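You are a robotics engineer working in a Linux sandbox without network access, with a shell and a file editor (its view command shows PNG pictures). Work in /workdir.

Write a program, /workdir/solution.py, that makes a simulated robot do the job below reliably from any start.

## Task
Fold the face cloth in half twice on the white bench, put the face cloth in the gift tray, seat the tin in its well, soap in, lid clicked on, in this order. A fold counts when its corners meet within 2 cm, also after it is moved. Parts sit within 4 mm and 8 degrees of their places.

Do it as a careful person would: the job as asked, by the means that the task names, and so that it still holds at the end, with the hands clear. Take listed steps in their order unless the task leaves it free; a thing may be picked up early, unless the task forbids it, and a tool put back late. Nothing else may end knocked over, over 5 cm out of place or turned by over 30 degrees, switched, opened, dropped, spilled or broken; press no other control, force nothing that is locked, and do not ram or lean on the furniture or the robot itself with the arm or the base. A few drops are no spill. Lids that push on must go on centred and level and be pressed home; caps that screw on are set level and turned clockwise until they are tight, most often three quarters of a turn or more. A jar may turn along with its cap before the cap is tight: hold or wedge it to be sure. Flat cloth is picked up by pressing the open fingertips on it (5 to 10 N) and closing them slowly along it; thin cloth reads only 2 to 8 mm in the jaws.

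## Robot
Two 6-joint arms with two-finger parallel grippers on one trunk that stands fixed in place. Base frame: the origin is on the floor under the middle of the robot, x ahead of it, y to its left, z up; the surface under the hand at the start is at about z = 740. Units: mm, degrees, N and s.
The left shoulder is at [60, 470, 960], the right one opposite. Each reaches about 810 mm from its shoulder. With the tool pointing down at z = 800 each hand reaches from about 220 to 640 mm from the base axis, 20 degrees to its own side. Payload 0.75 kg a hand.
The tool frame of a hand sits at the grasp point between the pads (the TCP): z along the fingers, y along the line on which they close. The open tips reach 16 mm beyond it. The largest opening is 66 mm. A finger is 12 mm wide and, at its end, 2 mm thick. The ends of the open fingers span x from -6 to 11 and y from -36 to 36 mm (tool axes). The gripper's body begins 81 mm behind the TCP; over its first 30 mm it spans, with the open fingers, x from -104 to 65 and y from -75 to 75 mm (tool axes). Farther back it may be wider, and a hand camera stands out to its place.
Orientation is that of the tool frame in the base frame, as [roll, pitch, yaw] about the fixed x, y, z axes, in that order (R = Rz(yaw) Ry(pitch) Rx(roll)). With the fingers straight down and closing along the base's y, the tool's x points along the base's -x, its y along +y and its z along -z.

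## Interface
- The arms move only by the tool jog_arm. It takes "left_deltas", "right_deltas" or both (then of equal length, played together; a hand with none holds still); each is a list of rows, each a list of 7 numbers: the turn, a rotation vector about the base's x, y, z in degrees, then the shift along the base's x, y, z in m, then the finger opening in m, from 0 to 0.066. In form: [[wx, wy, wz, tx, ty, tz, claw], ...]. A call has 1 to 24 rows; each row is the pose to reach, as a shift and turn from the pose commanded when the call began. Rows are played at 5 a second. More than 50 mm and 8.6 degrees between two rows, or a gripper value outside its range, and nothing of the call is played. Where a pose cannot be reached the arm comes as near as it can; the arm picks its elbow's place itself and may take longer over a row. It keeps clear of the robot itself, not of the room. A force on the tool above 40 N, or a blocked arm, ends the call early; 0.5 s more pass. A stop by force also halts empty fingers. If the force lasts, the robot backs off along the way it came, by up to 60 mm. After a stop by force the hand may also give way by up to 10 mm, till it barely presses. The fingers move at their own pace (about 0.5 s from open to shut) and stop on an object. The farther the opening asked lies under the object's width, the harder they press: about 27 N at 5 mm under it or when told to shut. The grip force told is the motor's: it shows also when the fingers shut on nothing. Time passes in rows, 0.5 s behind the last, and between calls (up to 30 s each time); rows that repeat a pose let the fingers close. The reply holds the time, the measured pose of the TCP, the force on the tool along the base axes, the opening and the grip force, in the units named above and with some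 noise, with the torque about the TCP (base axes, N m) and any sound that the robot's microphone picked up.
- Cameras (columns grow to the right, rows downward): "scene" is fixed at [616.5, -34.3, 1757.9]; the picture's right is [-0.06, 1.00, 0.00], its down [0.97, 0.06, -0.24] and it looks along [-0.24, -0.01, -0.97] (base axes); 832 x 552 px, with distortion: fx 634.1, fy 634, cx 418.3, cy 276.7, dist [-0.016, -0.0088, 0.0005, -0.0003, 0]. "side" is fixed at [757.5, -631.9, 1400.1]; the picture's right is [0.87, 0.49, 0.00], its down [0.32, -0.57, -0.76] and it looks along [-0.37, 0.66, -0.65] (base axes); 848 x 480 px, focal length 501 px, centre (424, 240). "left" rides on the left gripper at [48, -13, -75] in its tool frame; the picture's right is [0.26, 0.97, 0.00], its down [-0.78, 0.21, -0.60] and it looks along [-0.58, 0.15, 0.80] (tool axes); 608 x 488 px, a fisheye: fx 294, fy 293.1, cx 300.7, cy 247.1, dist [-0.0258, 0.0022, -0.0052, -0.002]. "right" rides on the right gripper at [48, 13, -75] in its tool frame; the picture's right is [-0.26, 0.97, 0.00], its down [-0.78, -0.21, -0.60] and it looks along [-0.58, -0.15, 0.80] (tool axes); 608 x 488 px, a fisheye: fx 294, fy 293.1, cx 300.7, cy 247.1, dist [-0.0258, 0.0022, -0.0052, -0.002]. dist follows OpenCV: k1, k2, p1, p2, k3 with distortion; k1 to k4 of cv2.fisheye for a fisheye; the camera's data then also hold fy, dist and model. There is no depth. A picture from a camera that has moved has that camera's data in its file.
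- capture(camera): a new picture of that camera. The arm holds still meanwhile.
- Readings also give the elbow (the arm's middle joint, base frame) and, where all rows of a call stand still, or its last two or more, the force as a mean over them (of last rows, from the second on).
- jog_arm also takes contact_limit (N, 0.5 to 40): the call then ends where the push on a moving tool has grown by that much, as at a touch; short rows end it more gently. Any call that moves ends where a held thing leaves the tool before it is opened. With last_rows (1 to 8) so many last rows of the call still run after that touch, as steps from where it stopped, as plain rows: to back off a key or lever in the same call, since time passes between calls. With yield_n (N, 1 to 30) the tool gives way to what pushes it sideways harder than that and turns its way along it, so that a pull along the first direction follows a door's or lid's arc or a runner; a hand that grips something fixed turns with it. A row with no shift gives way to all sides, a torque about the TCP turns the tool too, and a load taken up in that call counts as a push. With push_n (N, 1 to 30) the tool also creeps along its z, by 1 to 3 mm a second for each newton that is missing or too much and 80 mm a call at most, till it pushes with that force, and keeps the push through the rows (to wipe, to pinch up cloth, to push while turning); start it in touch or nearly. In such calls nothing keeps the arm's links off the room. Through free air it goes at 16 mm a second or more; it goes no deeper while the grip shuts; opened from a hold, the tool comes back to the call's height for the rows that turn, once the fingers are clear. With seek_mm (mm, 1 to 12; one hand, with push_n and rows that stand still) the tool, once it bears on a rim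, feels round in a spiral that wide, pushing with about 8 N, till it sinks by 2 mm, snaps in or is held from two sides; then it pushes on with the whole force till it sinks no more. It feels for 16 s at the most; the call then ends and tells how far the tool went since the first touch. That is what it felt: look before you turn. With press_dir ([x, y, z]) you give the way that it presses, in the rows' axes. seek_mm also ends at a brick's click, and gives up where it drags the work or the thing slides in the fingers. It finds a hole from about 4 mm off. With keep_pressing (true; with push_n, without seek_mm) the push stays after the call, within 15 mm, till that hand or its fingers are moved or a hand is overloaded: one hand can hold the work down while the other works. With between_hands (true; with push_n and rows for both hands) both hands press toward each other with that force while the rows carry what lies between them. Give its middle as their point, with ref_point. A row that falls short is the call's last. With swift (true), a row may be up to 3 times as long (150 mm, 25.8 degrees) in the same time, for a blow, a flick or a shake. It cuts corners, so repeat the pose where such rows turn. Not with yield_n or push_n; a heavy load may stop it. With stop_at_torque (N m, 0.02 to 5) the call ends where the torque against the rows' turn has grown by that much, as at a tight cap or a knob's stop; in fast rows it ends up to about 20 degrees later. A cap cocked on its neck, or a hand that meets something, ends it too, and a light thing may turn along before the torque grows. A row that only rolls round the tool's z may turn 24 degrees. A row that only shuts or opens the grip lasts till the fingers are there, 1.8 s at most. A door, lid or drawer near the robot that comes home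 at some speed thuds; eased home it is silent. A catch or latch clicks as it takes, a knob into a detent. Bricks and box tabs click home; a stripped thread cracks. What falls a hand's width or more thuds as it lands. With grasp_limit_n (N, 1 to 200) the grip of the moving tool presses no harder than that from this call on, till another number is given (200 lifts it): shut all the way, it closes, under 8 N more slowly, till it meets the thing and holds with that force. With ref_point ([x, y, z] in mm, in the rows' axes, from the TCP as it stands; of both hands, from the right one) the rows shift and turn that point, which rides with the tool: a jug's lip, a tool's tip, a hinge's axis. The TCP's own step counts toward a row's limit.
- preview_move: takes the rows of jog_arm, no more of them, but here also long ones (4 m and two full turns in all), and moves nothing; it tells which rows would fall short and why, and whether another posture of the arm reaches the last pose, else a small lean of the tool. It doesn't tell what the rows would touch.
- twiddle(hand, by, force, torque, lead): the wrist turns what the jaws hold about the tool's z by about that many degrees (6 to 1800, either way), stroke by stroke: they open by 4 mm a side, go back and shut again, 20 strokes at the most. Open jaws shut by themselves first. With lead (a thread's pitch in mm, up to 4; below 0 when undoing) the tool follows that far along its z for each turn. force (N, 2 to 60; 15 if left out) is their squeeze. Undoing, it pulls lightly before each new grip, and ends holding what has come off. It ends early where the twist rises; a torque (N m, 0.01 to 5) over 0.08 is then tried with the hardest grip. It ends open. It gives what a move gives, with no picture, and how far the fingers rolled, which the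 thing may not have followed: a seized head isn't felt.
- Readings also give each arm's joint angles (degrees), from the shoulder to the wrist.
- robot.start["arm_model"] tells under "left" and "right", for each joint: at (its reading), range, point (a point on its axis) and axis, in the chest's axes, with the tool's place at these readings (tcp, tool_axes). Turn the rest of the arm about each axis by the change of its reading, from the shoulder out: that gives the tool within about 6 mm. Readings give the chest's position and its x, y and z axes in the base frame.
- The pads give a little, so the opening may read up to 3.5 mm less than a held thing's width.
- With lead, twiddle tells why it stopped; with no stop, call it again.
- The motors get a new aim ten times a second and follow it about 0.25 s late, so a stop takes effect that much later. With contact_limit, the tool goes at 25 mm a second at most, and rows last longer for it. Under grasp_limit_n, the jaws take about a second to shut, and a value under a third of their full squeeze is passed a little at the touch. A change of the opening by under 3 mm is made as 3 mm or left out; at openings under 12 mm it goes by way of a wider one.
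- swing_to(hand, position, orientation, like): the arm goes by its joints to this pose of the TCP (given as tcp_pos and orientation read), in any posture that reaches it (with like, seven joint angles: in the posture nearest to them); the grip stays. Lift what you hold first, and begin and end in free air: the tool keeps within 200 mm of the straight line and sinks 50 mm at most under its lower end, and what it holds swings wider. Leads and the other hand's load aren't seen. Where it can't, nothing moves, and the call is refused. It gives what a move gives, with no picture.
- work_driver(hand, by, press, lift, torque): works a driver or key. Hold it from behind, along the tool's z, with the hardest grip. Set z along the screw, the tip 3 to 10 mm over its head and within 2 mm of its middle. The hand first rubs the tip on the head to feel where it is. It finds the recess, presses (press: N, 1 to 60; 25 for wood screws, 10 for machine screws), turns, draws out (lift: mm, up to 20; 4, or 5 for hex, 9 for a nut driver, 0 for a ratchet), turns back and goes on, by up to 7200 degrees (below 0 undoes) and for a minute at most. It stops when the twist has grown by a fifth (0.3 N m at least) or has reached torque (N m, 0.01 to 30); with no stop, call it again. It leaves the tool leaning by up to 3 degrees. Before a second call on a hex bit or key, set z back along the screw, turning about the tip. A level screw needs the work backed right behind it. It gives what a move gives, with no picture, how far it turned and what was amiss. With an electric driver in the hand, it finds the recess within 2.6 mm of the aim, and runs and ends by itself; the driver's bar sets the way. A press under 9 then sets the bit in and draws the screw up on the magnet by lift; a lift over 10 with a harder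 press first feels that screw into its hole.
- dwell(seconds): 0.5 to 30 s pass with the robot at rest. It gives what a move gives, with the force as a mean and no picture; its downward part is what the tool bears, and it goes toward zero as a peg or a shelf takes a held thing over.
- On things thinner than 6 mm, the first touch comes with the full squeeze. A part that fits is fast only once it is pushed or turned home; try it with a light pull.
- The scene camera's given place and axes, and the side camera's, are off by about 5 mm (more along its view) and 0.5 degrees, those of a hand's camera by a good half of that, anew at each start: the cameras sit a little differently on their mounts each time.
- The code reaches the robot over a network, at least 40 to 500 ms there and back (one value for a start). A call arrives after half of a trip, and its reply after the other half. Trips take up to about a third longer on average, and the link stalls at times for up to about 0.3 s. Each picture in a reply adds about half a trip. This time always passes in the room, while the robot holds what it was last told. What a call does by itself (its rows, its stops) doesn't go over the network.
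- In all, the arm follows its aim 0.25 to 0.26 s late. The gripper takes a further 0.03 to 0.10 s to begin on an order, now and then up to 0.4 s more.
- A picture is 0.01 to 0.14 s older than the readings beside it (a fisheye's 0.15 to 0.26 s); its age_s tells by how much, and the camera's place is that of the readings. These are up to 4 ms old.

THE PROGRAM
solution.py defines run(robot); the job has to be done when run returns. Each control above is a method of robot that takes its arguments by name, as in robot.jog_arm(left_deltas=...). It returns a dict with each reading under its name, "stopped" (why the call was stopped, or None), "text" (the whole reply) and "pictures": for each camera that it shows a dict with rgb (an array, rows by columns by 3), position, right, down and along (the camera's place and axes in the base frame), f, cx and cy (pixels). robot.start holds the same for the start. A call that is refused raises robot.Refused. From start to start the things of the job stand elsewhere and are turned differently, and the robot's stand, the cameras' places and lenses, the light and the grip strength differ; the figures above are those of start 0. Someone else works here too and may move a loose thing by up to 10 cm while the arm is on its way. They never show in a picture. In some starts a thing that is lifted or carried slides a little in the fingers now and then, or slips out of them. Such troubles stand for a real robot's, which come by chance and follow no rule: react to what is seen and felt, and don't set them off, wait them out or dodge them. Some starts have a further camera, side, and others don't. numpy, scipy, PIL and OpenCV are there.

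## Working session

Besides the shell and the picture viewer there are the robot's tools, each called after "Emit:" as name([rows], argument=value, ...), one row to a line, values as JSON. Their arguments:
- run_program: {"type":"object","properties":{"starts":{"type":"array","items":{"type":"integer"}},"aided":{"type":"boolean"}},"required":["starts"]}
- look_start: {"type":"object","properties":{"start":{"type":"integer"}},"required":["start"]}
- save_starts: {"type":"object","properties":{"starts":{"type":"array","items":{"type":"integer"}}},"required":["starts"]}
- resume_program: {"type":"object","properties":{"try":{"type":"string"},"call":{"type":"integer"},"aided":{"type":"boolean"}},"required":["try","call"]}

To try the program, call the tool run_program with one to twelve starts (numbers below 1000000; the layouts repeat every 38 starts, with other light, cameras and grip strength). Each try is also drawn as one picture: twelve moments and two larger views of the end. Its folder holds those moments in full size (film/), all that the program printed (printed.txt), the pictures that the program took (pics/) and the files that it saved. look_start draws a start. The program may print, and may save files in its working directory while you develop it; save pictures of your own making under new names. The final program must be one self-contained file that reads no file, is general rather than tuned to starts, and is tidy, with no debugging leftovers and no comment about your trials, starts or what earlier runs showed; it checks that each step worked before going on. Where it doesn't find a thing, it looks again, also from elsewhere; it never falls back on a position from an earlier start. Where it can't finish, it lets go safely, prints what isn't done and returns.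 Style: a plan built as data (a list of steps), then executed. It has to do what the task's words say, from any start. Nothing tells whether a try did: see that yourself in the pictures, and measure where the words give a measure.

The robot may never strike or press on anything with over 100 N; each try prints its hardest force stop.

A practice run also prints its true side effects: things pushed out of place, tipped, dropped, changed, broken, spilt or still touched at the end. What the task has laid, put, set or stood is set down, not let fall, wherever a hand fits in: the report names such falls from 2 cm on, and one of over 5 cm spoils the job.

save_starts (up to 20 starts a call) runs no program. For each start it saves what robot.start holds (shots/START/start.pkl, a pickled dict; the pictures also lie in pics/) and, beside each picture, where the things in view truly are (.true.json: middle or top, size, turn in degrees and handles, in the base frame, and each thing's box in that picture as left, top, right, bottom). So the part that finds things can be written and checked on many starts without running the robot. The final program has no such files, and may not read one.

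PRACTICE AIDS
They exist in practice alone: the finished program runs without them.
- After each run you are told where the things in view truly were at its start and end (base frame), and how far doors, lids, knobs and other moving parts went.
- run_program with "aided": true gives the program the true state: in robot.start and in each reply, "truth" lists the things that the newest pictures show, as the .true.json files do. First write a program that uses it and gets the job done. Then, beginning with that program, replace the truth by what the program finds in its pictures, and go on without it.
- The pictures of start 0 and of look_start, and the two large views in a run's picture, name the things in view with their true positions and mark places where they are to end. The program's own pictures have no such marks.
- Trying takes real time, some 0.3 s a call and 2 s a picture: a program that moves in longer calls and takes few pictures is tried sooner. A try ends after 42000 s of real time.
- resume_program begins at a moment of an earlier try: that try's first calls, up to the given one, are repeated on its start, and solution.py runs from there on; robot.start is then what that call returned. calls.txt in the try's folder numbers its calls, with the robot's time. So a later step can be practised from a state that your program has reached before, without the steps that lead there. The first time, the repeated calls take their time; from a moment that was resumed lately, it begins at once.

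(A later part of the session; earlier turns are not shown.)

View /workdir/runs/071_start260/film.png

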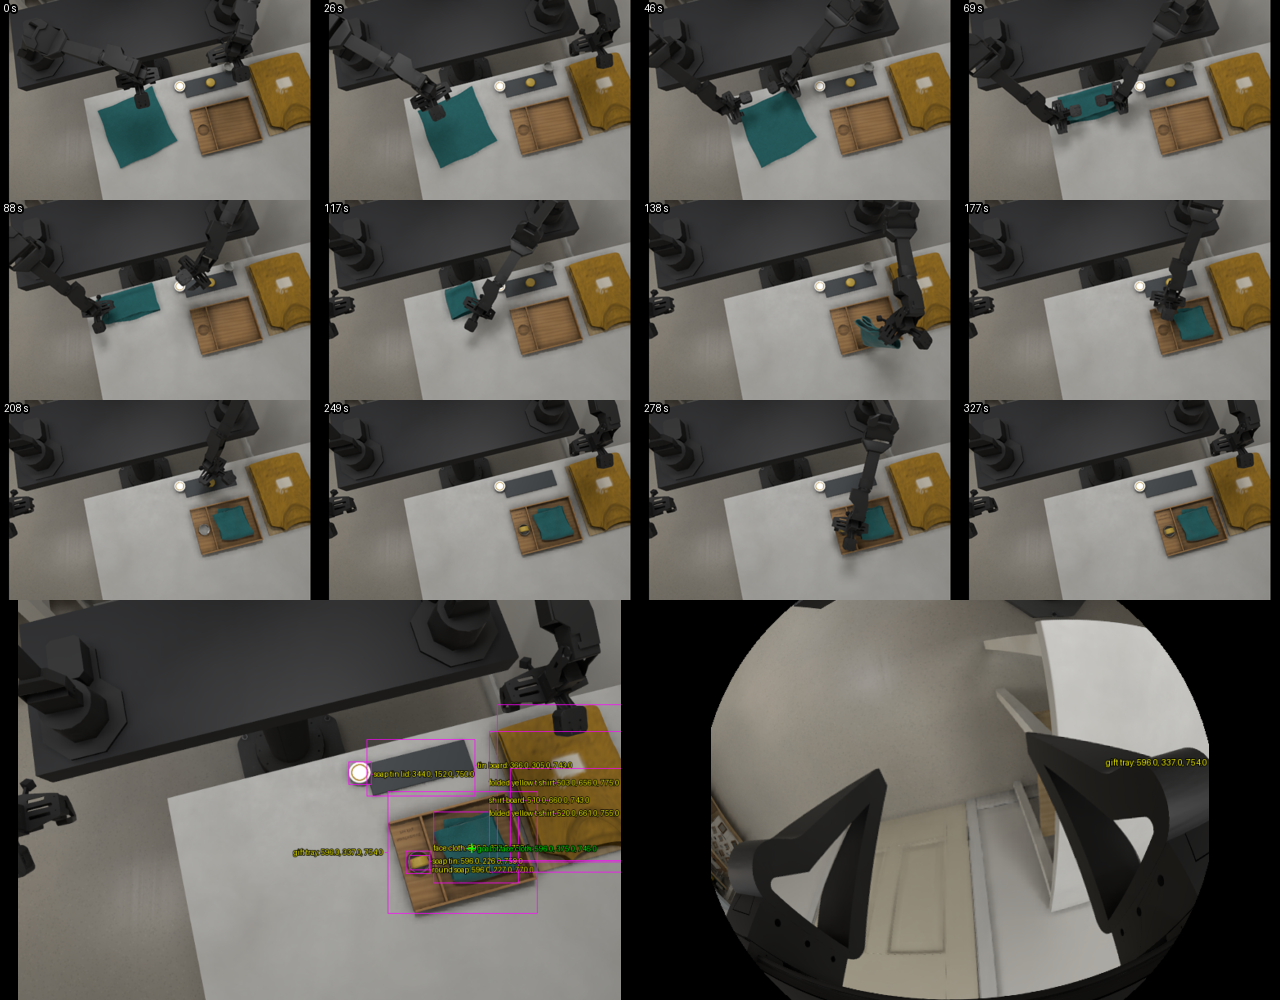

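```bash
cd /workdir; cat src/h_pack.py
```

```text
# ---------------------------------------------------------------- packing the tin

CARRY_HEIGHT = 46.0   # of a part's foot above the bench


def righting(pose):
    """The least turn that stands the pose's z axis upright."""
    return turn(unit(np.cross(pose[:3, 2], UP) + 1e-12) * tilt_of(pose))


def lean_of(pose):
    return 180 - tilt_of(pose)


def facing(pose):
    return azimuth_of(pose[:3, 1]) - 90


def hull_of(part, pose):
    ring = circle(part.radius + 1.5, 1.0, count=12).points
    return place(pose, np.vstack([ring, ring - UP * (part.height + 2)]))


def well_point(job, height):
    return level(place(job.tray, (WELL_X, 0, 0)), BENCH + height)


def well_azimuth(job):
    """The way the left hand faces at the well."""
    square = azimuth_of(job.tray[:3, 0]) + 90
    return square + np.clip(wrapped(job.rig.left.toward(well_point(job, 0)) - square), -45, 45)


def grasp_pose(arm, part, pose, azimuth, lean):
    """The hand tilts with the part. Where it cannot, it only rolls with it."""
    tilt, ahead = -turn_vector(righting(pose)), heading(azimuth)
    tilted, rolled = (frame(pose[:3, 3], turn(each)) @ tool_pose(-UP * part.depth, azimuth, lean, point=FINGERTIPS)
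                      for each in (tilt, ahead * (tilt @ ahead)))
    return tilted if arm.reaches(tilted) and lean_of(tilted) < max(lean + 5, 42) else rolled


def holding(held, top, azimuth):
    """The tool pose that has the held part upright with its top at this point."""
    rotation = righting(held)
    rotation = turn(UP * (azimuth - facing(rotation))) @ rotation
    return frame(top - rotation @ held[:3, 3], rotation)


def tray_walls(job):
    return place(job.tray, np.vstack([edge.points for edge in tray_edges(UP)[5:]]))


def finger_room(part, grasp, obstacles):
    """How near the closing fingers come to these points, as seen from above."""
    fingers = place(grasp, list(product([5], (-37, -part.radius - 4, part.radius + 4, 37), (16, 0))))
    return np.linalg.norm(obstacles[:, None, :2] - fingers[:, :2], axis=2).min()


def best_azimuth(job, part, pose, lean, obstacles):
    """The way to face a part that suits the arm's joints and leaves the fingers room."""
    arm = job.rig.left

    def merit(swing):
        grasp = grasp_pose(arm, part, pose, arm.toward(pose[:3, 3]) + swing, lean)
        return min(arm.margin([moved(grasp, UP * 90), grasp]), 18) + 2 * min(finger_room(part, grasp, obstacles), 14) - abs(swing) / 15

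    return arm.toward(pose[:3, 3]) + max(range(-100, 101, 20), key=merit)


def lean_for(job, spot):
    """The least lean with which the left hand reaches the well and, if a moderate lean will do, the spot."""
    arm = job.rig.left
    at_well = arm.least_lean(lambda lean: [tool_pose(well_point(job, height), well_azimuth(job), lean, point=FINGERTIPS)
                                           for height in (15, 90)], 15)
    at_spot = (lean for lean in range(at_well, 34) if arm.reaches(tool_pose(spot + UP * 85, arm.toward(spot), lean, point=FINGERTIPS)))
    return 3 + next(at_spot, at_well)


def likely_spots(job, part, scene):
    """Where the part may be: where the scene camera sees its like, and what a look along the bench shows."""
    yield from spots(scene, part, Chart(BENCH + part.height + 3, 2.0), 5, 40)
    for y in np.arange(-140, 281, 140) + job.tray[1, 3]:
        target = np.array([job.near_edge + 90, y, BENCH + part.height + 3])
        job.rig.follow({"left": [job.aim("left", target, 190)]}, step=44, opening=OPEN, hold=2)
        yield from spots(job.rig.look("left"), part, Chart.around(target, 170, 1.5), 2, 40)


def look_all_round(job, part, spot):
    """Looks from three sides for a part that may have tumbled. Returns its fit, or None."""
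    rig, views = job.rig, []
    for swing in (55, 0, -55):
        with suppress(Trouble):
            pose = job.aim("left", spot, 125, swing, 12)
            if rig.left.margin([pose]) > -20:
                rig.follow({"left": [pose]}, step=44, opening=OPEN, hold=2)
                views.append(rig.look("left"))
    return find_tumbled(views, part, spot) if len(views) > 1 else None


def spot_part(job, part):
    """Finds a part from afar and makes sure of it from above. Returns its pose and the hand's azimuth and lean for it."""
    rig, arm = job.rig, job.rig.left
    job.park()
    scene = rig.look("scene")
    update_tray(job, scene)
    others = [spot for each in (SOAP, LID) if each is not part
              for spot in spots(scene, each, Chart(BENCH + each.height + 3, 2.0), 1)]
    obstacles = np.vstack([tray_walls(job)] + [circle(LID.radius, 0).points + spot for spot in others])
    last_seen = [level(job.last_seen[part.name], BENCH + part.height + 3)] if part.name in job.last_seen else []

    def plausible(point):
        return point[0] > job.near_edge and (part is not TIN or all(np.linalg.norm((point - other)[:2]) > 25 for other in others))

    for spot in chain(last_seen, filter(plausible, likely_spots(job, part, scene))):
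        note("spot", spot)
        lean = lean_for(job, spot)
        above = moved(grasp_pose(arm, part, frame(spot), best_azimuth(job, part, frame(spot), lean, obstacles), lean), UP * 85)
        if arm.margin([above]) < -20:
            continue
        rig.follow({"left": [above]}, step=44, opening=OPEN, hold=2)
        fit = find_part(rig.look("left"), part, spot, 60, (0, 10, 20, 30) if over_tray(job, spot, 30) else (0,))
        fit = fit if fit and plausible(fit.pose[:3, 3]) else None
        probe(job, "spot", (part.name, fit))
        if last_seen or not fit:
            fit = look_all_round(job, part, spot) or fit
            probe(job, "spot", (part.name, fit))
        if fit:
            job.last_seen[part.name], lean = fit.pose[:3, 3], lean_for(job, fit.pose[:3, 3])
            return fit.pose, best_azimuth(job, part, fit.pose, lean, obstacles), lean
    raise Trouble("the %s was not found" % part.name)


def fetch(job, part):
    """Picks a part up with the lean that the hand needs at the well. Returns its pose in the tool frame."""
    rig, arm = job.rig, job.rig.left
    pose, azimuth, lean = spot_part(job, part)
    if tilt_of(pose) > 19:
        stand_up(job, part, pose)
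        raise Trouble("the %s had tumbled and has been set down" % part.name)
    grasp = grasp_pose(arm, part, pose, azimuth, lean)
    if arm.margin([moved(grasp, UP * 65), grasp]) < -20:
        raise Trouble("the %s is out of reach" % part.name)
    rig.follow({"left": [moved(grasp, UP * 65)]})
    for _ in range(3):
        rig.settle("left", moved(grasp, pose[:3, 2] * (part.depth + 9)), within=1.5, tries=3)
        fit = fit_part(rig.look("left"), part, pose, 0.7)
        probe(job, "hover", (part.name, fit))
        if fit.support < part.support:
            raise Trouble("the %s has moved" % part.name)
        pose, before = fit.pose, pose
        grasp = grasp_pose(arm, part, pose, azimuth, lean)
        if np.linalg.norm(pose[:3, 3] - before[:3, 3]) < 2.5:
            break
    held = take(job, part, pose, grasp)
    if abs(lean_of(inverse(pose) @ grasp) - lean) > 4:
        lay_aside(job, part, held)
        raise Trouble("the %s lay askew and has been set down" % part.name)
    return held


def take(job, part, pose, grasp):
    """Grips the part, a little higher where that takes the fingertips over a wall of the tray. Returns the hold."""
    rig, arm = job.rig, job.rig.left
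    rise = BENCH + TRAY_HEIGHT + 3 - place(grasp, [(0, 0, 16), (11, 0, 16)])[:, 2].min()
    if 0 < rise < 8 and finger_room(part, grasp, tray_walls(job)) < 9:
        grasp = moved(grasp, UP * rise)
    rig.follow({"left": [grasp]}, step=6, hold=1)
    rig.grip(["left"], 0, grasp_limit_n=part.squeeze)
    probe(job, "gripped", (part.name, Fit(pose, 1, 1)))
    if not holds(arm, part):
        raise Trouble("the %s was missed" % part.name)
    job.way_down = {"left": [moved(grasp, UP * CARRY_HEIGHT), grasp]}
    return inverse(arm.pose) @ pose


def stand_up(job, part, pose):
    """Takes a part that leans or lies by its level diameter, and sets it down as nearly upright as the wrist allows."""
    arm, middle, tilt = job.rig.left, middle_of(part, pose), tilt_of(pose)
    falling = azimuth_of(pose[:3, 2]) if tilt < 165 else arm.toward(middle)
    least = arm.least_lean(lambda lean: [tool_pose(job.free_spot + UP * 70, arm.toward(job.free_spot), lean, point=FINGERTIPS)], -15)
    choices = []
    for way, lean in product((1, -1), range(-25, 41, 5)):
        grasp = tool_pose(middle, falling + 90 * (1 - way), lean, point=np.subtract(FINGERTIPS, (0, 0, 6)))
        pitch = np.clip(lean + way * tilt, least + 2, 42) - lean
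        margin = arm.margin([moved(grasp, UP * 85), grasp])
        choices.append((min(margin, 10) * 3 - max(tilt - way * pitch, 15) - abs(lean - 10) / 4, margin, grasp, pitch))
    _, margin, grasp, pitch = max(choices, key=lambda choice: choice[0])
    note("stand up", tilt, margin, lean_of(grasp), pitch)
    if margin < -20:
        raise Trouble("the %s is out of reach" % part.name)
    job.rig.follow({"left": [moved(grasp, UP * 85)]})
    job.rig.settle("left", moved(grasp, UP * 36), within=1.5, tries=3)
    lay_aside(job, part, take(job, part, pose, grasp), pitch)


def lay_aside(job, part, held, pitch=0.0):
    """Sets a part down on the free bench, where it comes to stand upright. On the way the hand leans so much farther."""
    rig, arm = job.rig, job.rig.left
    lifted = moved(arm.pose, UP * max(22, BENCH + CARRY_HEIGHT - hull_of(part, arm.pose @ held)[:, 2].min()))

    def way(swing):
        rotation = turn(UP * (arm.toward(job.free_spot) + swing - facing(arm.pose))) @ arm.pose[:3, :3] @ turn([0, -pitch, 0])
        down = frame(job.free_spot - rotation @ middle_of(part, held), rotation)
        down = moved(down, UP * (BENCH - hull_of(part, down @ held)[:, 2].min()))
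        return [lifted, moved(down, UP * CARRY_HEIGHT), down]

    def merit(swing):
        return min(arm.margin(way(swing) + [moved(way(swing)[-1], UP * 110), arm.parked]), 15) - abs(swing) / 20

    try:
        rig.follow({"left": way(max(range(-60, 61, 20), key=merit))}, step=14, hold=2)
    finally:
        job.last_seen[part.name] = place(arm.pose, held[:3, 3])
    job.way_down = {}


def holds(arm, part):
    return abs(arm.width + 1 - 2 * part.radius) < 5


def in_hand(job, view, part, held):
    """Where the part now sits in the fingers. The view is masked where the part covers it."""
    arm = job.rig.left
    for doubt in (0.6, 1.8):
        fit = fit_part(view, part, arm.pose @ held, doubt)
        probe(job, "held", (part.name, fit))
        if fit.support > 0.6 and holds(arm, part):
            view.hide(hull_of(part, fit.pose))
            return inverse(arm.pose) @ fit.pose
    raise Trouble("the %s has slipped" % part.name)


def sight_mouth(job, view, part):
    """The middle of the mouth that the part goes to, from a close view, or None if the tray is not where it was."""
    tray = fit_tray([view], job.tray, [4, 4, 1.5, 0.5, 0.5, 1.5], well_point(job, BLOCK_HEIGHT))
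    mouth = fit_shape([view], part.mouth_edges, tray.pose @ frame((WELL_X, 0, part.mouth)), [0.7, 0.7, 0.3, 0.01, 0.01, 0.01], (5, 3, 2))
    probe(job, "well", (tray, mouth))
    if tray.support < 0.6 or mouth.support < 0.5:
        return None
    job.tray = upright(tray.pose)
    return mouth.pose[:3, 3]


def above_well(job, part, held):
    pose = holding(held, well_point(job, max(part.mouth + 24, CARRY_HEIGHT) + part.height), well_azimuth(job))
    if not job.rig.left.reaches(pose, -6):
        raise Trouble("the well is out of reach with this hold")
    return pose


def beside_tray(job, part, held, along=WELL_X - 20):
    point = place(job.tray, (min(along, WELL_X - 20), -TRAY_HALF[1] - 37, 0))
    return holding(held, level(point, BENCH + CARRY_HEIGHT + part.height), well_azimuth(job))


def foot_of(job, part, held):
    return job.rig.left.pose @ held @ frame(-UP * part.height)


def bring_to_well(job, part, held):
    """Lifts the part and carries it along the tray's near wall, between the cloth and the other parts."""
    rig, arm = job.rig, job.rig.left
    top = place(arm.pose, held[:3, 3])
    lifted = holding(held, level(top, max(BENCH + CARRY_HEIGHT + part.height, top[2] + 22)), facing(arm.pose))
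    rig.follow({"left": [lifted]}, step=14, hold=1)
    along = place(inverse(job.tray), top)[0] + 25
    detour = [] if over_tray(job, top) else [beside_tray(job, part, held, along), beside_tray(job, part, held)]
    rig.follow({"left": detour + [above_well(job, part, held)]}, step=26, hold=2)


def centre(job, part, held):
    """Centres the part just above the mouth. Returns the hold and the mouth's middle, or None for it if the tray has moved."""
    rig = job.rig
    view = rig.look("left")
    held = in_hand(job, view, part, held)
    mouth = sight_mouth(job, view, part)
    for tolerance in () if mouth is None else (0.75, 0.9, 1.3, 2.2):
        rig.settle("left", holding(held, mouth + UP * (part.height + 5), well_azimuth(job)), within=tolerance)
        view = rig.look("left")
        held = in_hand(job, view, part, held)
        tray = fit_shape([view], tray_edges, job.tray, [2, 2, 1.5, 0.5, 0.5, 0.5], (8, 5, 3, 2), mouth)
        foot = foot_of(job, part, held)
        note("miss", foot[:3, 3] - mouth, tilt_of(foot), "tray", tray.support, place(tray.pose, (WELL_X, 0, part.mouth)) - mouth)
        if tray.support < 0.55 or np.linalg.norm(place(tray.pose, (WELL_X, 0, part.mouth)) - mouth) > 3.5:
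            break
        if np.hypot(*(foot[:2, 3] - mouth[:2])) < tolerance and tilt_of(foot) < 2.5:
            return held, mouth
    return held, None


def lower(job, part, held, mouth, depth):
    """Takes the part's foot this deep past the mouth, and returns how deep it got."""
    job.rig.sink("left", foot_of(job, part, held)[2, 3] - mouth[2] + depth)
    note("short", foot_of(job, part, held)[2, 3] - mouth[2] + depth)
    return mouth[2] - foot_of(job, part, held)[2, 3]


def feel_in(job, part, held, mouth):
    """Feels for the way in where the part has landed on the rim, and returns how deep it got."""
    arm = job.rig.left
    direction = unit(-UP - 0.13 * heading(arm.toward(mouth)))
    job.rig.grip(["left"], 0, 6, push_n=5, press_dir=direction.tolist(), seek_mm=3.5)
    note("sought", mouth[2] - foot_of(job, part, held)[2, 3])
    return mouth[2] - foot_of(job, part, held)[2, 3]


def put_in(job, part, enter):
    """Fetches a part and lets it go once enter(held, mouth) has got it in."""
    rig, arm, held = job.rig, job.rig.left, fetch(job, part)
    try:
        bring_to_well(job, part, held)
        for _ in range(6):
            held, mouth = centre(job, part, held)
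            if mouth is not None and enter(held, mouth):
                break
            rig.follow({"left": [moved(arm.pose, UP * 22)]}, step=5, hold=1)
            if mouth is None:
                rig.follow({"left": [beside_tray(job, part, held)]}, step=26, hold=1)
                update_tray(job, rig.look("scene"))
            rig.follow({"left": [above_well(job, part, held)]}, step=26, hold=2)
        else:
            raise Trouble("the %s does not go in" % part.name)
    finally:
        job.last_seen[part.name] = place(arm.pose, held[:3, 3])
    release(job, part)


def release(job, part):
    """Opens the fingers and lifts them clear. Where they are caught inside the tin's rim, they first rise out of it."""
    rig, arm, opening = job.rig, job.rig.left, 2 * part.radius + 7
    job.way_down = {}
    for _ in range(4):
        rig.grip(["left"], opening, 3)
        probe(job, "opened", (part.name, None))
        if arm.width > opening - 3:
            break
        rig.grip(["left"], 2 * part.radius - 5)
        rig.follow({"left": [moved(arm.pose, UP * 9)]}, step=3, hold=2)
    rig.follow({"left": [moved(arm.pose, UP * 22)]}, step=7)


def view_well(job):
    """A close view of the well, and the pose that the top of the seated tin has in it."""
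    rig = job.rig
    for _ in range(3):
        rig.follow({"left": [reaching(rig.left, well_point(job, 80), well_azimuth(job), 20)]}, opening=OPEN, hold=2)
        view = rig.look("left")
        tray = fit_tray([view], job.tray, [4, 4, 1.5, 0.5, 0.5, 1.5], well_point(job, BLOCK_HEIGHT))
        if tray.support > 0.55:
            return view, tray.pose @ frame((WELL_X, 0, TIN_TOP))
        job.park()
        update_tray(job, rig.look("scene"))
    raise Trouble("the well was not found")


def rim_in_place(view, seat):
    rim = fit_shape([view], rim_edges, seat, [1, 1, 2, 2, 2, 0.01], (6, 4, 3, 2))
    note("rim", rim.support, rim.pose[:3, 3] - seat[:3, 3], tilt_of(rim.pose))
    return rim.support > 0.6 and np.linalg.norm(rim.pose[:3, 3] - seat[:3, 3]) < 3.5 and tilt_of(rim.pose) < 5


def lid_on_tin(job):
    """The lid's pose, and how much higher it is than when clicked on. None where it has not gone over the tin's rim."""
    view, seat = view_well(job)
    home = place(seat, UP * LID_RISE)
    fit = find_part(view, LID, home, 20, (0, 7))
    probe(job, "seated", ("lid", fit))
    if fit is None:
        return None
    job.last_seen[LID.name] = fit.pose[:3, 3]
    off = place(fit.pose, -UP * LID.height) - (home - UP * LID.height)
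    note("lid", off, tilt_of(fit.pose))
    return (fit.pose, off[2]) if np.hypot(*off[:2]) < 4.2 and off[2] < 6 else None


def seat_tin(job):
    def enter(held, mouth):
        return lower(job, TIN, held, mouth, BLOCK_HEIGHT - TRAY_FLOOR + 1) > 6.5 or feel_in(job, TIN, held, mouth) > 6.5
    put_in(job, TIN, enter)


def tin_is_seated(job):
    return rim_in_place(*view_well(job))


def add_soap(job):
    """Sinks the soap into the tin until the fingertips are just above the rim."""
    def enter(held, mouth):
        return lower(job, SOAP, held, mouth, job.rig.left.tips[2] - foot_of(job, SOAP, held)[2, 3] - 4.5) > 3
    put_in(job, SOAP, enter)


def tin_with_soap(job):
    """The middle of the seated tin's top, or None unless the soap shows in it."""
    view, seat = view_well(job)
    found = spots(view, SOAP, Chart.around(seat[:3, 3], 60, 1.0), 1)
    filled = rim_in_place(view, seat) and any(np.linalg.norm(spot - seat[:3, 3]) < 8 for spot in found)
    return seat[:3, 3] if filled else None


def soap_is_in(job):
    return tin_with_soap(job) is not None


def level_soap(job):
    """Shuts the fingers just above the tin. Where they meet the soap standing on its edge, they tip it over."""
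    rig, arm = job.rig, job.rig.left
    mouth, azimuth = tin_with_soap(job), well_azimuth(job)
    if mouth is None:
        raise Undone("the soap is not in the tin")

    def fingertips_at(offset):
        return reaching(arm, mouth + UP * 8 + offset, azimuth, 12)

    rig.settle("left", fingertips_at(0), within=1.5)
    rig.grip(["left"], 0, 4, grasp_limit_n=10)
    width = arm.width
    note("felt", width)
    if width > 5:
        stroke = heading(azimuth + (90 if width < SOAP.height + 7 else 0))   # along the soap's axis
        rig.grip(["left"], OPEN, 3)
        rig.follow({"left": [fingertips_at(UP * 25), fingertips_at(UP * 25 - 32 * stroke)]}, step=10)
        rig.grip(["left"], 0, 4)
        rig.settle("left", fingertips_at(-32 * stroke), within=1.5)
        rig.follow({"left": [fingertips_at(8 * stroke)]}, step=3, hold=2)
        raise Trouble("the soap stood on its edge and has been tipped over")
    rig.follow({"left": [fingertips_at(UP * 25)]}, step=10)


def set_lid(job):
    def enter(held, mouth):
        return lower(job, LID, held, mouth, 5.5) > 2.8 or feel_in(job, LID, held, mouth) > 4.5
    job.rig.sounds = ""
    put_in(job, LID, enter)


def lid_is_set(job):
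    return lid_on_tin(job) is not None


def click_lid(job):
    """Presses on the middle of the lid, harder and harder until it snaps. A lid that lies askew is only nudged level."""
    rig, arm = job.rig, job.rig.left
    found = lid_on_tin(job)
    if found is None:
        raise Undone("the lid is not on the tin")
    lid = found[0]
    uphill = level(lid[2, :3], 0)
    touch = reaching(arm, place(lid, 45 * uphill) + UP * 5, well_azimuth(job), 12)
    rig.grip(["left"], 0, grasp_limit_n=200)
    rig.settle("left", touch, within=1.5)
    rig.follow({"left": [moved(touch, -UP * 6)]}, step=2)
    for force in (19, 26, 32) if tilt_of(lid) < 5 else (8,):
        rig.press("left", force, [0] * 12)
        note("press", force, rig.sounds)
        if "snap" in rig.sounds:
            break
    rig.press("left", 1, [0] * 8)
    rig.follow({"left": [moved(arm.pose, UP * 25)]}, step=7)


def lid_has_clicked(job):
    found = lid_on_tin(job)
    return found is not None and "snap" in job.rig.sounds and tilt_of(found[0]) < 5 and found[1] < 2.5
```

```bash
cd /workdir; cat src/y_plan.py; cat src/c_tumbled.py; cat src/a_base.py
```

```text
# ---------------------------------------------------------------- the plan

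Step = namedtuple("Step", "name action check tries")

PLAN = [
    Step("get to know the left arm", calibrate_left, None, 4),
    Step("get to know the right arm", calibrate_right, None, 4),
    Step("fold the cloth once", fold_away, cloth_is_halved, 4),
    Step("fold the cloth a second time", fold_across, cloth_is_quartered, 4),
    Step("lay the cloth in the tray", carry_cloth, cloth_is_in_tray, 4),
    Step("seat the tin in its well", seat_tin, tin_is_seated, 8),
    Step("put the soap in the tin", add_soap, soap_is_in, 8),
    Step("make sure that the soap lies flat", level_soap, None, 5),
    Step("set the lid on the tin", set_lid, lid_is_set, 8),
    Step("click the lid on", click_lid, lid_has_clicked, 5),
]


def attempt(job, step):
    """Does a step once. Returns by how many steps that has brought the job on."""
    done = True
    for function in filter(None, (step.action, step.check)):
        try:
            done = function(job) or function is step.action
        except Trouble as trouble:
            print("%s: %s" % (step.name, trouble))
            job.let_go_safely()
            if isinstance(trouble, Undone):
                return -1
            done = False
    if not done:
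        print("%s: not achieved in this attempt" % step.name)
    return int(done)


def carry_out(job, plan):
    """Works through the plan for as long as each step has tries left. Returns the steps that are not done."""
    tries, index = [step.tries for step in plan], 0
    while index < len(plan) and tries[index]:
        tries[index] -= 1
        index += attempt(job, plan[index])
    return plan[index:]


def run(robot):
    job = Job(robot)
    not_done = carry_out(job, PLAN)
    job.let_go_safely()
    print("Not done: %s." % "; ".join(step.name for step in not_done) if not_done else "All done.")


# ---------------------------------------------------------------- parts that lie anyhow

BLURS = (4.0, 3.0, 2.2, 1.6, 1.2, 0.9, 0.6)


def edge_fields(view):
    """For each blur and pixel: how surely an edge runs there, times the cosine and sine of twice its direction."""
    down, right = np.gradient(view.tone, axis=(0, 1))
    doubled = ((down - 1j * right) ** 2).sum(2) / ((down ** 2 + right ** 2).sum(2) + 0.008 ** 2) * view.clear
    return {blur: cv2.GaussianBlur(np.dstack([doubled.real, doubled.imag]).astype(np.float32), (0, 0), blur) for blur in BLURS}


def ring_match(view, field, part, middles, axes):
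    """How well those of the part's rings that would show lie on edges, for each of many middles and axes."""
    side = unit(np.cross(axes, [1.0, 0.01, 0.01]))
    out, along = (np.einsum("mk,knd->nmd", each[:, :2], [side, np.cross(axes, side)]) for each in circle(1.0, 0, count=24)[:2])
    middles, axes, total = middles[:, None], axes[:, None], 0.0
    for radius, depth in part.rings:
        points = middles + axes * (part.height / 2 - depth) + out * radius
        sight = view.pose[:3, 3] - points
        rise = (sight * axes).sum(2, keepdims=True)
        if radius == part.rings[0][0]:
            shows = (rise[..., 0] * (part.height / 2 - depth) > 0) | ((sight * out).sum(2) > 0)
        else:
            shows = (rise[..., 0] > 0) & (np.linalg.norm(out * radius + (sight / rise - axes) * depth, axis=2) < part.radius - 1)
        pixels = view.project(points)
        way = unit(view.project(points + 0.1 * along) - pixels + 1e-9) @ [1, 1j]
        total = total + (((sample(field, pixels) @ [1, 1j] / way ** 2).real - 0.2) * shows).sum(1) / 36
    return total


def fit_tumbled(views, fields, part, near, random):
    """The pose close to a point that suits the views best, with any tilt, and how well it does."""
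    middles = near + random.uniform(-1, 1, (2400, 3)) * [12, 12, 18]
    axes = unit(random.normal(size=middles.shape))
    for blur in BLURS:
        score = 0.01 * axes[:, 2] + np.mean([ring_match(view, field[blur], part, middles, axes) for view, field in zip(views, fields)], 0)
        best = np.repeat(np.argsort(-score)[:20], 18)
        middle, axis = middles[best[0]], axes[best[0]]
        flips = random.choice([1, -1], (len(best), 1), p=[0.85, 0.15])
        middles = middles[best] + random.normal(size=(len(best), 3)) * 0.5 * blur
        axes = unit(axes[best] * flips + random.normal(size=middles.shape) * 0.03 * blur)
    side = unit(np.cross(axis, [1.0, 0.01, 0.01]))
    return Fit(frame(middle + axis * part.height / 2, np.array([side, np.cross(axis, side), axis]).T), score.max(), 1.0)


def has_its_colours(views, part, pose):
    return part.colours(max(views, key=lambda view: unit(view.pose[:3, 3] - pose[:3, 3]) @ pose[:3, 2]), pose)


def find_tumbled(views, part, near):
    """The fit of a part that lies anyhow within some 70 mm of a point, from views from several sides. Else None."""
    fields, random = [edge_fields(view) for view in views], np.random.default_rng(0)
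    best, guesses = None, Chart.around(level(near, BENCH + 28), 70, 24).points.reshape(-1, 3) + (10, 10, 0)
    for _ in range(2):
        fits = [fit_tumbled(views, fields, part, guess, random) for guess in guesses] + [best] * bool(best)
        best = max((fit for fit in fits if has_its_colours(views, part, fit.pose)), key=lambda fit: fit.support, default=None)
        guesses = [middle_of(part, best.pose)] * 6 if best else []
    note("tumbled", best and (best.support, tilt_of(best.pose)))
    return best if best and best.support > part.match else None
"""Folds a face cloth twice, lays it in a gift tray and packs a soap tin beside it.

Lengths are in mm, angles in degrees and forces in N. A pose is a 4 x 4 matrix.
The world frame is the base frame, with its height tied to the bench top.
"""
import copy
from collections import namedtuple
from contextlib import suppress
from itertools import chain, product

import cv2
import numpy as np

BENCH = 740.0
WORK_AREA = (170.0, 930.0, -620.0, 640.0)   # x from, x to, y from, y to
UP = np.array([0.0, 0.0, 1.0])
HANDS = ("left", "right")
SIDE = {"left": 1, "right": -1}
EDGE_SLOPE = 0.008                          # least change per pixel that counts as an edge

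OPEN = 66.0
FINGERTIPS = (5.5, 0.0, 16.0)               # in the tool frame
WRIST = (0.0, 0.0, -200.0)
REACH = 584.0                               # from shoulder to wrist
PLAY = np.array([0.2, 0.58, 0.44, 0.07, 0.09, 0.12])   # by how much each joint trails its command

# The tray in its own frame: x runs toward the end with the well.
TRAY_HALF = (151.0, 111.0)
TRAY_WALL, TRAY_HEIGHT, TRAY_FLOOR = 6.0, 28.0, 5.0
DIVIDER_X, BLOCK_HEIGHT = 70.0, 15.0
WELL_X, WELL_RADIUS = 112.0, 26.6
COMPARTMENT_X = -37.5
TIN_TOP = 33.0                              # above the bench, when seated
TIN_BORE = 24.7                             # radius
LID_RISE = 3.2                              # of the lid's top above the tin's, when clicked on
LID_RING = (18.0, 22.0)                     # radii of the gold ring on the lid


class Trouble(Exception):
    """A step did not go as meant and has to be begun anew."""


class Undone(Trouble):
    """The step before this one has to be done again."""


# ---------------------------------------------------------------- geometry

def unit(vector):
    vector = np.asarray(vector, float)
    return vector / np.linalg.norm(vector, axis=-1, keepdims=True)


def heading(azimuth):
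    return np.array([np.cos(np.radians(azimuth)), np.sin(np.radians(azimuth)), 0.0])


def azimuth_of(vector):
    return float(np.degrees(np.arctan2(vector[1], vector[0])))


def wrapped(angle):
    return (angle + 180.0) % 360.0 - 180.0


def level(point, height):
    return np.array([point[0], point[1], height], float)


def turn(vector):
    return cv2.Rodrigues(np.radians(np.asarray(vector, float)))[0]


def turn_vector(rotation):
    skew = (rotation - rotation.T)[[2, 0, 1], [1, 2, 0]] / 2
    sine = np.linalg.norm(skew)
    return skew * np.degrees(np.arctan2(sine, (np.trace(rotation) - 1) / 2)) / max(sine, 1e-12)


def frame(position=(0, 0, 0), rotation=np.eye(3)):
    pose = np.eye(4)
    pose[:3, :3], pose[:3, 3] = rotation, position
    return pose


def inverse(pose):
    return frame(-pose[:3, 3] @ pose[:3, :3], pose[:3, :3].T)


def place(pose, points):
    return np.asarray(points, float) @ pose[:3, :3].T + pose[:3, 3]


def nudged(pose, step, pivot=None):
    """The pose shifted by step[:3] and turned by step[3:] about the pivot or its own origin."""
    pivot, rotation = pose[:3, 3] if pivot is None else pivot, turn(step[3:])
    return frame(pivot + rotation @ (pose[:3, 3] - pivot) + step[:3], rotation @ pose[:3, :3])


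def moved(pose, shift):
    return frame(pose[:3, 3] + shift, pose[:3, :3])


def step_between(start, end):
    return np.r_[end[:3, 3] - start[:3, 3], turn_vector(end[:3, :3] @ start[:3, :3].T)]


def solve(misfit, guess, spread, scale, rounds=4):
    """Robust least squares for unknowns that are expected within spread of zero."""
    x, spread = np.array(guess, float), np.asarray(spread, float)
    for _ in range(rounds):
        error = misfit(x)
        slopes = np.array([(misfit(x + dx) - error) / 1e-3 for dx in np.eye(len(x)) * 1e-3])
        weighted = slopes / (1 + (error / scale) ** 2)
        x -= np.linalg.solve(weighted @ slopes.T + np.diag(spread ** -2.0), weighted @ error + x / spread ** 2)
    return x
```

```bash
cd /workdir; cat src/c_parts.py; sed -n 1,400p src/e_arm.py
```

```text
# ---------------------------------------------------------------- the round parts

def drum_outline(eye, radius, height, rounding, channel, sign):
    """The silhouette of an upright drum with rounded edges whose top centre is the origin."""
    ring = circle(radius - rounding, 0, channel, sign)
    out, sight = unit(ring.points), unit(eye - ring.points + UP * height / 2)
    facing = (out * sight).sum(1, keepdims=True)
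    normals = unit(out * np.abs(sight[:, 2:]) - UP * facing)
    points = ring.points - UP * np.where(facing > 0, height - rounding, rounding) + rounding * normals
    edges = [ring._replace(points=points)]
    if np.hypot(*eye[:2]) > 1.5 * radius:
        for side in (-1, 1):
            foot = radius * heading(azimuth_of(eye) + side * np.degrees(np.arccos(radius / np.hypot(*eye[:2]))))
            edges.append(line(*[foot - UP * rounding, foot - UP * (height - rounding)][::-side], 5, channel, sign))
    return edges


def tin_edges(eye):
    """The rim shows against the tin's inside and, where that glares, still against the near wall. Blur makes it look wider."""
    outer = circle(TIN.radius + 0.2, 0, "shade", -1, count=96)
    near = outer.points @ eye > 0
    rim = [circle(TIN_BORE, 0, "shade", 1, count=72), outer._replace(points=outer.points[near], tangents=outer.tangents[near])]
    return rim + drum_outline(eye, TIN.radius + 0.2, TIN.height, 0.3, "tone", 0)


def rim_edges(_eye):
    """The tin in its well mirrors the wood, so only its rim shows."""
    return [circle(TIN_BORE, 0, "shade", 1, count=90), circle(TIN.radius, 0, "brown", 1, count=90)]


def well_edges(_eye):
    return [circle(WELL_RADIUS, 0, count=90)]


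def soap_edges(eye):
    return drum_outline(eye, SOAP.radius, SOAP.height, 5.4, "gold", -1)


def lid_edges(eye):
    ring = [circle(LID_RING[0], 0, "gold", 1), circle(LID_RING[1], 0, "gold", -1)]
    return ring + drum_outline(eye, LID.radius, LID.height, 0.5, "tone", 0)


def band(cell, inner, outer):
    """A kernel that averages over a ring, and the outward direction in each of its cells."""
    x, y = np.meshgrid(*[np.arange(-int(40 / cell), int(40 / cell) + 1) * cell] * 2)
    ring = ((np.hypot(x, y) >= inner) & (np.hypot(x, y) <= outer)).astype(np.float32)
    return ring / ring.sum(), np.arctan2(y, x).astype(np.float32)


def ring_mean(image, cell, inner, outer):
    return cv2.filter2D(image.astype(np.float32), -1, band(cell, inner, outer)[0])


def soap_evidence(view, chart):
    gold = np.clip((view.at(view.yellow * view.clear, chart.points) - 0.19) / 0.07, 0, 1)
    return ring_mean(gold, chart.cell, 0, 18) - ring_mean(gold, chart.cell, 28, 36)


def lid_evidence(view, chart):
    yellow = view.at(view.yellow * view.clear, chart.points)
    ridge = cv2.morphologyEx(yellow, cv2.MORPH_TOPHAT, np.ones((int(10 / chart.cell) | 1,) * 2))
    gold = np.clip(ridge / 0.05 - 0.2, 0, 1)
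    not_metal = ring_mean(yellow > 0.22, chart.cell, 0, 13) + ring_mean(view.at(view.light, chart.points) < 0.4, chart.cell, 0, 22)
    return 1.3 * (ring_mean(gold, chart.cell, 18, 22) - ring_mean(gold, chart.cell, 0, 14) - not_metal
                  - 0.5 * ring_mean(gold, chart.cell, 25, 27))


def tin_evidence(view, chart):
    shade, clear = view.at(view.shade, chart.points), cv2.erode(view.at(view.clear, chart.points), np.ones((5, 5)))
    slope_y, slope_x = np.gradient(cv2.GaussianBlur(shade, (0, 0), 0.8), chart.cell)
    size = (slope_x ** 2 + slope_y ** 2 + 0.006 ** 2) / np.maximum(clear, 1e-6)
    kernel, outward = band(chart.cell, TIN.radius - 3, TIN.radius + 1)
    round_edge = (cv2.filter2D(((slope_x ** 2 - slope_y ** 2) / size).astype(np.float32), -1, kernel * np.cos(2 * outward))
                  + cv2.filter2D((2 * slope_x * slope_y / size).astype(np.float32), -1, kernel * np.sin(2 * outward)))
    not_metal = (view.at(view.yellow, chart.points) > 0.08) | (view.at(view.teal, chart.points) > 0.2) | (shade < 0.55)
    return 1.3 * round_edge - 2 * ring_mean(not_metal, chart.cell, 0, 22)


def yellow_on(view, pose, radii, depth=0.0):
    return view.at(view.yellow, place(pose, np.vstack([circle(radius, -depth).points for radius in radii])))


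def tin_colours(view, pose):
    return np.mean(yellow_on(view, pose, (5, 12, 20)) > 0.13) < 0.04


def soap_colours(view, pose):
    return np.median(yellow_on(view, pose, (4, 9), SOAP.height / 2)) > 0.25


def lid_colours(view, pose):
    return 0.26 < np.mean(yellow_on(view, pose, (5, 12, 20)) > 0.13) < 0.42


# A part's frame lies at the middle of its top. The fingertips take it at depth below that. In pictures, its tilts are
# allowed for one after the other, and a fit needs this much support. It goes into or onto a mouth this high above the
# bench with these edges. Lying anyhow, it is known by its rings (radius and depth, the two outer ones first), which
# have to match this well, and by its colours.
Part = namedtuple("Part", "name radius height depth squeeze tilts support evidence edges mouth mouth_edges rings match colours")
TIN = Part("tin", 26.0, 28.0, 12.0, 14.0, (7.0,), 0.43, tin_evidence, tin_edges, BLOCK_HEIGHT, well_edges,
           ((26, 0), (26, 28), (TIN_BORE, 26.7)), 0.44, tin_colours)
SOAP = Part("soap", 22.0, 24.0, 13.5, 20.0, (0.01, 8.0), 0.5, soap_evidence, soap_edges, TIN_TOP, rim_edges,
            ((20.4, 1.6), (20.4, 22.4)), 0.38, soap_colours)
LID = Part("lid", 28.0, 13.0, 9.5, 18.0, (7.0,), 0.5, lid_evidence, lid_edges, TIN_TOP, rim_edges,
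           ((28, 0), (28, 13), (LID_RING[0], 0), (LID_RING[1], 0)), 1.1, lid_colours)


def spots(view, part, chart, most=3, apart=12):
    """The likeliest places of a part's top, best first."""
    evidence, found = part.evidence(view, chart), []
    while len(found) < most:
        _, peak, _, cell = cv2.minMaxLoc(evidence)
        if peak < 0.25:
            break
        found.append(chart.world(cell))
        cv2.circle(evidence, cell, int(apart / chart.cell), 0, -1)
    return found


def fit_part(view, part, guess, doubt=1.0):
    best = None
    for tilt in part.tilts:
        step, spread = np.zeros(6), doubt * np.array([3, 3, 2.5, tilt, tilt, 0.01])
        for _ in range(2):
            step = scan_shape(view, part.edges, guess, spread, step)
        fit = fit_shape([view], part.edges, guess, spread, (3, 2, 2), start=step)
        if best is None or fit.support > best.support + 0.12:
            best = fit
        if best.support > 0.75:
            break
    return best


def find_part(view, part, near, radius, rises=(0,)):
    """The best fit of a part that stands about upright within radius of a point, or so much higher. Else None."""
    fits = [fit_part(view, part, frame(spot))
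            for rise in rises for spot in spots(view, part, Chart.around(near + UP * rise, radius + 40, 1.0))]
    fit = max((each for each in fits if each.seen > 0.6), key=lambda each: each.support, default=None)
    return fit if fit and fit.support > part.support else None


def tilt_of(pose):
    return float(np.degrees(np.arccos(np.clip(pose[2, 2], -1, 1))))


def middle_of(part, pose):
    return place(pose, -UP * part.height / 2)


# ---------------------------------------------------------------- the arms

def tool_pose(target, azimuth, lean=0.0, roll=0.0, point=(0, 0, 0)):
    """Puts a point of the tool frame on the target, with the hand facing the azimuth.

    lean swings the fingertips forward about the line on which they close, roll swings them to the left.
    """
    rotation = turn(UP * azimuth) @ turn([roll, 0, 0]) @ turn([0, -lean, 0]) @ np.diag([-1.0, 1.0, -1.0])
    return frame(target - rotation @ np.asarray(point, float), rotation)


def waypoints(start, goals, step, swing):
    """Poses of each hand in equally many even steps from start through the goals."""
    poses = {hand: [] for hand in goals}
    for ends in zip(*goals.values()):
        ends = dict(zip(goals, ends))
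        gaps = {hand: step_between(start[hand], ends[hand]) for hand in goals}
        count = int(max(max(np.linalg.norm(gap[:3]) / step, np.linalg.norm(gap[3:]) / swing) for gap in gaps.values())) + 1
        for hand in goals:
            poses[hand] += [nudged(start[hand], gaps[hand] * (k + 1) / count) for k in range(count)]
        start = ends
    return poses


class Arm:
    """An arm's joints, with what is learnt about where its tool and camera truly are."""

    def __init__(self, hand, start):
        model = start["arm_model"][hand]
        chest = frame(start["chest position"], np.array(start["chest axes"], float).T)
        self.hand = hand
        self.moving = [i for i, axis in enumerate(model["axis"]) if np.any(axis)]
        self.rest = np.array(model["at"], float)[self.moving]
        self.limits = np.array(model["range"], float)[self.moving]
        self.points = place(chest, model["point"])[self.moving]
        self.axes = unit(np.array(model["axis"], float)[self.moving]) @ chest[:3, :3].T
        u, _, v = np.linalg.svd(np.array(model["tool_axes"], float).T)
        self.rest_pose = chest @ frame(model["tcp"], u @ v)
        self.shoulder = self.points[1]
        self.parked = tool_pose(level(self.shoulder + [280, SIDE[hand] * 10, 0], BENCH + 230), 0)
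        self.offsets, self.shift, self.lead = np.zeros(6), np.zeros(3), np.zeros(6)
        self.read(start)
        self.opening = float(np.clip(self.width, 0, OPEN))
        self.stated_mount = self.mount = inverse(self.forward(self.joints)[0]) @ stated_pose(start["pictures"][hand])

    def read(self, reply):
        self.joints = np.array(reply[self.hand + "_joint angles"], float)[self.moving]
        self.width = float(reply[self.hand + "_grip_width"])
        self.force = np.array(reply[self.hand + "_force"], float)
        roll, pitch, yaw = reply[self.hand + "_orientation"]
        stated = frame(reply[self.hand + "_tcp_pos"], turn([0, 0, yaw]) @ turn([0, pitch, 0]) @ turn([roll, 0, 0]))
        self.joints = self.backward(stated, self.joints)

    def forward(self, joints):
        """The tool pose by the arm's model, and its change per degree of each joint."""
        link, axes, points = np.eye(4), [], []
        for axis, point, angle in zip(self.axes, self.points, joints - self.rest):
            axes.append(link[:3, :3] @ axis)
            points.append(place(link, point))
            rotation = turn(axis * angle)
            link = link @ frame(point - rotation @ point, rotation)
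        pose = link @ self.rest_pose
        return pose, np.hstack([np.radians(np.cross(axes, pose[:3, 3] - points)), axes]).T

    def backward(self, pose, joints):
        for _ in range(25):
            reached, slopes = self.forward(joints)
            gap = step_between(reached, pose)
            if np.abs(gap).max() < 0.005:
                break
            joints = joints + np.clip(np.linalg.solve(slopes.T @ slopes + 1e-3 * np.eye(6), slopes.T @ gap), -15, 15)
        return joints

    def true_pose(self, joints):
        return moved(self.forward(joints + self.offsets)[0], self.shift)

    @property
    def pose(self):
        return self.true_pose(self.joints)

    @property
    def tips(self):
        return place(self.pose, FINGERTIPS)

    def reaches(self, pose, spare=0.0):
        return np.linalg.norm(place(pose, WRIST) - self.shoulder) <= REACH - spare

    def toward(self, point):
        return azimuth_of(point - self.shoulder)

    def raised_to(self, height):
        """The present pose lifted to at least this height, and drawn in where the arm's length demands it."""
        pose = moved(self.pose, UP * max(0, height - self.pose[2, 3]))
        while not self.reaches(pose, -8):
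            pose = moved(pose, -5 * heading(self.toward(pose[:3, 3])))
        return pose

    def least_lean(self, poses_at, least=0, most=45):
        """The smallest lean at which all the poses that poses_at(lean) lists are within reach."""
        for lean in range(least, most + 1):
            if all(self.reaches(pose) for pose in poses_at(lean)):
                return lean
        raise Trouble("out of the %s hand's reach" % self.hand)

    def margin(self, goals):
        """By how many degrees the joints stay clear of their stops, and the wrist of being straight, on the way."""
        if not all(self.reaches(pose) for pose in goals):
            return -90.0
        joints = np.array([entry[1] for entry in self.commands(waypoints({0: self.pose}, {0: goals}, 60, 12)[0])])
        stops = np.minimum(joints - self.limits[:, 0], self.limits[:, 1] - joints).min()
        return min(2 * stops - 16, np.abs(joints[:, 4]).min() - 12)

    def commands(self, poses):
        """For each true pose: the command that leads every joint by its play, the joints and that lead."""
        joints, lead, plan = self.joints, self.lead, []
        for pose in poses:
            goal = self.backward(moved(pose, -self.shift), joints + self.offsets) - self.offsets
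            joints, lead = goal, np.clip(lead + 12 * (goal - joints), -PLAY, PLAY)
            plan.append((self.forward(joints + lead)[0], joints, lead))
        return plan


def reaching(arm, point, azimuth, least=0, roll=0.0):
    """The most upright pose within reach that has the fingertips on the point."""
    def pose(lean):
        return tool_pose(point, azimuth, lean, roll, FINGERTIPS)
    return pose(arm.least_lean(lambda lean: [pose(lean)], least))


def tilted_into_reach(arm, pose):
    """The pose tilted about its fingertips toward the shoulder, as far as the arm's length demands."""
    tips = place(pose, FINGERTIPS)
    axis = heading(arm.toward(tips) - 90)

    def tilted(angle):
        return nudged(pose, np.r_[0, 0, 0, axis * angle], tips)
    return tilted(arm.least_lean(lambda angle: [tilted(angle)]))


class Rig:
    """The robot, moved and seen through in the true world frame."""

    def __init__(self, robot):
        self.robot = robot
        self.arms = {hand: Arm(hand, robot.start) for hand in HANDS}
        self.left, self.right = self.arms["left"], self.arms["right"]
        self.sounds = ""
        self.fixed = {name: stated_pose(picture) for name, picture in robot.start["pictures"].items() if name not in HANDS}
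        self.whites = {name: View(picture, stated_pose(picture)).white for name, picture in robot.start["pictures"].items()}

    def jog(self, rows, **options):
        try:
            reply = self.robot.jog_arm(**{hand + "_deltas": rows[hand] for hand in rows}, **options)
        except self.robot.Refused as refusal:
            raise Trouble("move refused: %s" % refusal)
        for arm in self.arms.values():
            arm.read(reply)
        for hand in rows:
            self.arms[hand].opening = rows[hand][-1][6] * 1000
        self.sounds += str(reply.get("heard") or "")
        return reply

    def follow(self, goals, step=34.0, opening=None, hold=0, **options):
        """Takes the hands through their lists of poses. Only a move with a contact limit may end early."""
        poses = waypoints({hand: self.arms[hand].pose for hand in goals}, goals, step, 6.5)
        count = len(next(iter(poses.values())))
        plans = {hand: self.arms[hand].commands(poses[hand]) for hand in goals}
        before = {hand: self.arms[hand].forward(self.arms[hand].joints + self.arms[hand].lead)[0] for hand in goals}
        commands = waypoints(before, {hand: [entry[0] for entry in plans[hand]] for hand in goals}, 49.0, 8.4)
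        for hand in goals:
            commands[hand] += commands[hand][-1:] * hold
        total = len(next(iter(commands.values())))
        for first in range(0, total, 24):
            rows = {}
            for hand in goals:
                claw = (self.arms[hand].opening if opening is None else opening) / 1000
                steps = [step_between(before[hand], pose) for pose in commands[hand][first:first + 24]]
                rows[hand] = [[*map(float, gap[3:]), *map(float, gap[:3] / 1000), float(claw)] for gap in steps]
                before[hand] = commands[hand][first:first + 24][-1]
            reply = self.jog(rows, **options)
            if reply["stopped"]:
                break
        for hand in goals:
            _, joints, lead = plans[hand][count - 1]
            arm = self.arms[hand]
            arm.lead = np.clip(lead + (0 if reply["stopped"] else joints - arm.joints), -PLAY, PLAY)
        if reply["stopped"] and "contact_limit" not in options:
            raise Trouble("move stopped: %s" % reply["stopped"])
        return reply

    def trace(self, hand, poses, openings):
        """Plays one pose and one opening in each row."""
        arm = self.arms[hand]
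        plan, before = arm.commands(poses), arm.forward(arm.joints + arm.lead)[0]
        for first in range(0, len(plan), 24):
            commands = [entry[0] for entry in plan[first:first + 24]]
            steps = [step_between(before, command) for command in commands]
            self.jog({hand: [[*map(float, gap[3:]), *map(float, gap[:3] / 1000), float(opening / 1000)]
                             for gap, opening in zip(steps, openings[first:])]})
            before = commands[-1]
        arm.lead = plan[-1][2]

    def go(self, goals, within=3.0, tries=5, **options):
        """Follows the poses, then corrects until the hands are that close to the last ones."""
        self.follow(goals, **options)
        for _ in range(tries):
            off = {hand: poses[-1:] for hand, poses in goals.items() if self.distance(hand, poses[-1]) > within}
            if not off:
                return
            self.follow(off, hold=1)

    def settle(self, hand, pose, within=1.0, tries=4):
        """Comes down onto the pose with every joint running the same way each time, so that its play does not matter."""
        arm = self.arms[hand]
        above, goal = (entry[1] for entry in arm.commands([moved(pose, UP * 12), pose]))
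        way = np.where(goal > above - 0.05, 1, -1)
        run_up = way * np.maximum(np.abs(goal - above), 2.8 * PLAY + 0.5)
        for _ in range(tries):
            self.follow({hand: [arm.true_pose(goal - run_up * share) for share in (1, 1, 0.7, 0.45, 0.25, 0.1, 0)]}, hold=2)
            arm.lead = way * PLAY
            miss = arm.tips - place(pose, FINGERTIPS)
            if np.linalg.norm(miss * [1, 1, 0.4]) < within:
                break

    def sink(self, hand, depth):
        """Goes straight down from where the hand has settled, which keeps each joint on its side of its play."""
        claw = self.arms[hand].opening / 1000
        self.jog({hand: [[0.0] * 5 + [float(-depth * share / 1000), claw] for share in (0.25, 0.5, 0.75, 1, 1, 1)]})

    def distance(self, hand, pose):
        gap = step_between(self.arms[hand].pose, pose)
        return max(np.linalg.norm(gap[:3]), np.linalg.norm(gap[3:]))

    def grip(self, hands, opening, rows=2, **options):
        return self.jog({hand: [[0.0] * 6 + [opening / 1000]] * rows for hand in hands}, **options)

    def press(self, hand, force, openings):
        """Pushes down while the fingers go through the openings. The wrist gives outward under load, so the push is aimed inward."""
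        arm = self.arms[hand]
        slant = np.radians(np.clip(75 - np.linalg.norm((arm.tips - arm.shoulder)[:2]) / 15, 0, 50))
        direction = -UP * np.cos(slant) - heading(arm.toward(arm.tips)) * np.sin(slant)
        for _ in range(4):
            reply = self.jog({hand: [[0.0] * 6 + [opening / 1000] for opening in openings]}, grasp_limit_n=200,
                             push_n=float(max(force * np.cos(slant), 1)), press_dir=direction.tolist())
            if "left the tool" not in str(reply["stopped"]):
                break
            openings = openings[int(np.argmin(np.abs(np.subtract(openings, arm.width)))):]

    def look(self, camera, mask=True):
        picture = self.robot.capture(camera=camera)["pictures"][camera]
        if camera not in HANDS:
            return View(picture, self.fixed[camera], self.whites[camera])
        arm = self.arms[camera]
        arm.joints = arm.backward(stated_pose(picture) @ inverse(arm.stated_mount), arm.joints)
        view = View(picture, arm.pose @ arm.mount, self.whites[camera])
        for body in finger_bodies(arm.width) if mask else ():
            view.hide(place(arm.pose, body))
        return view
```

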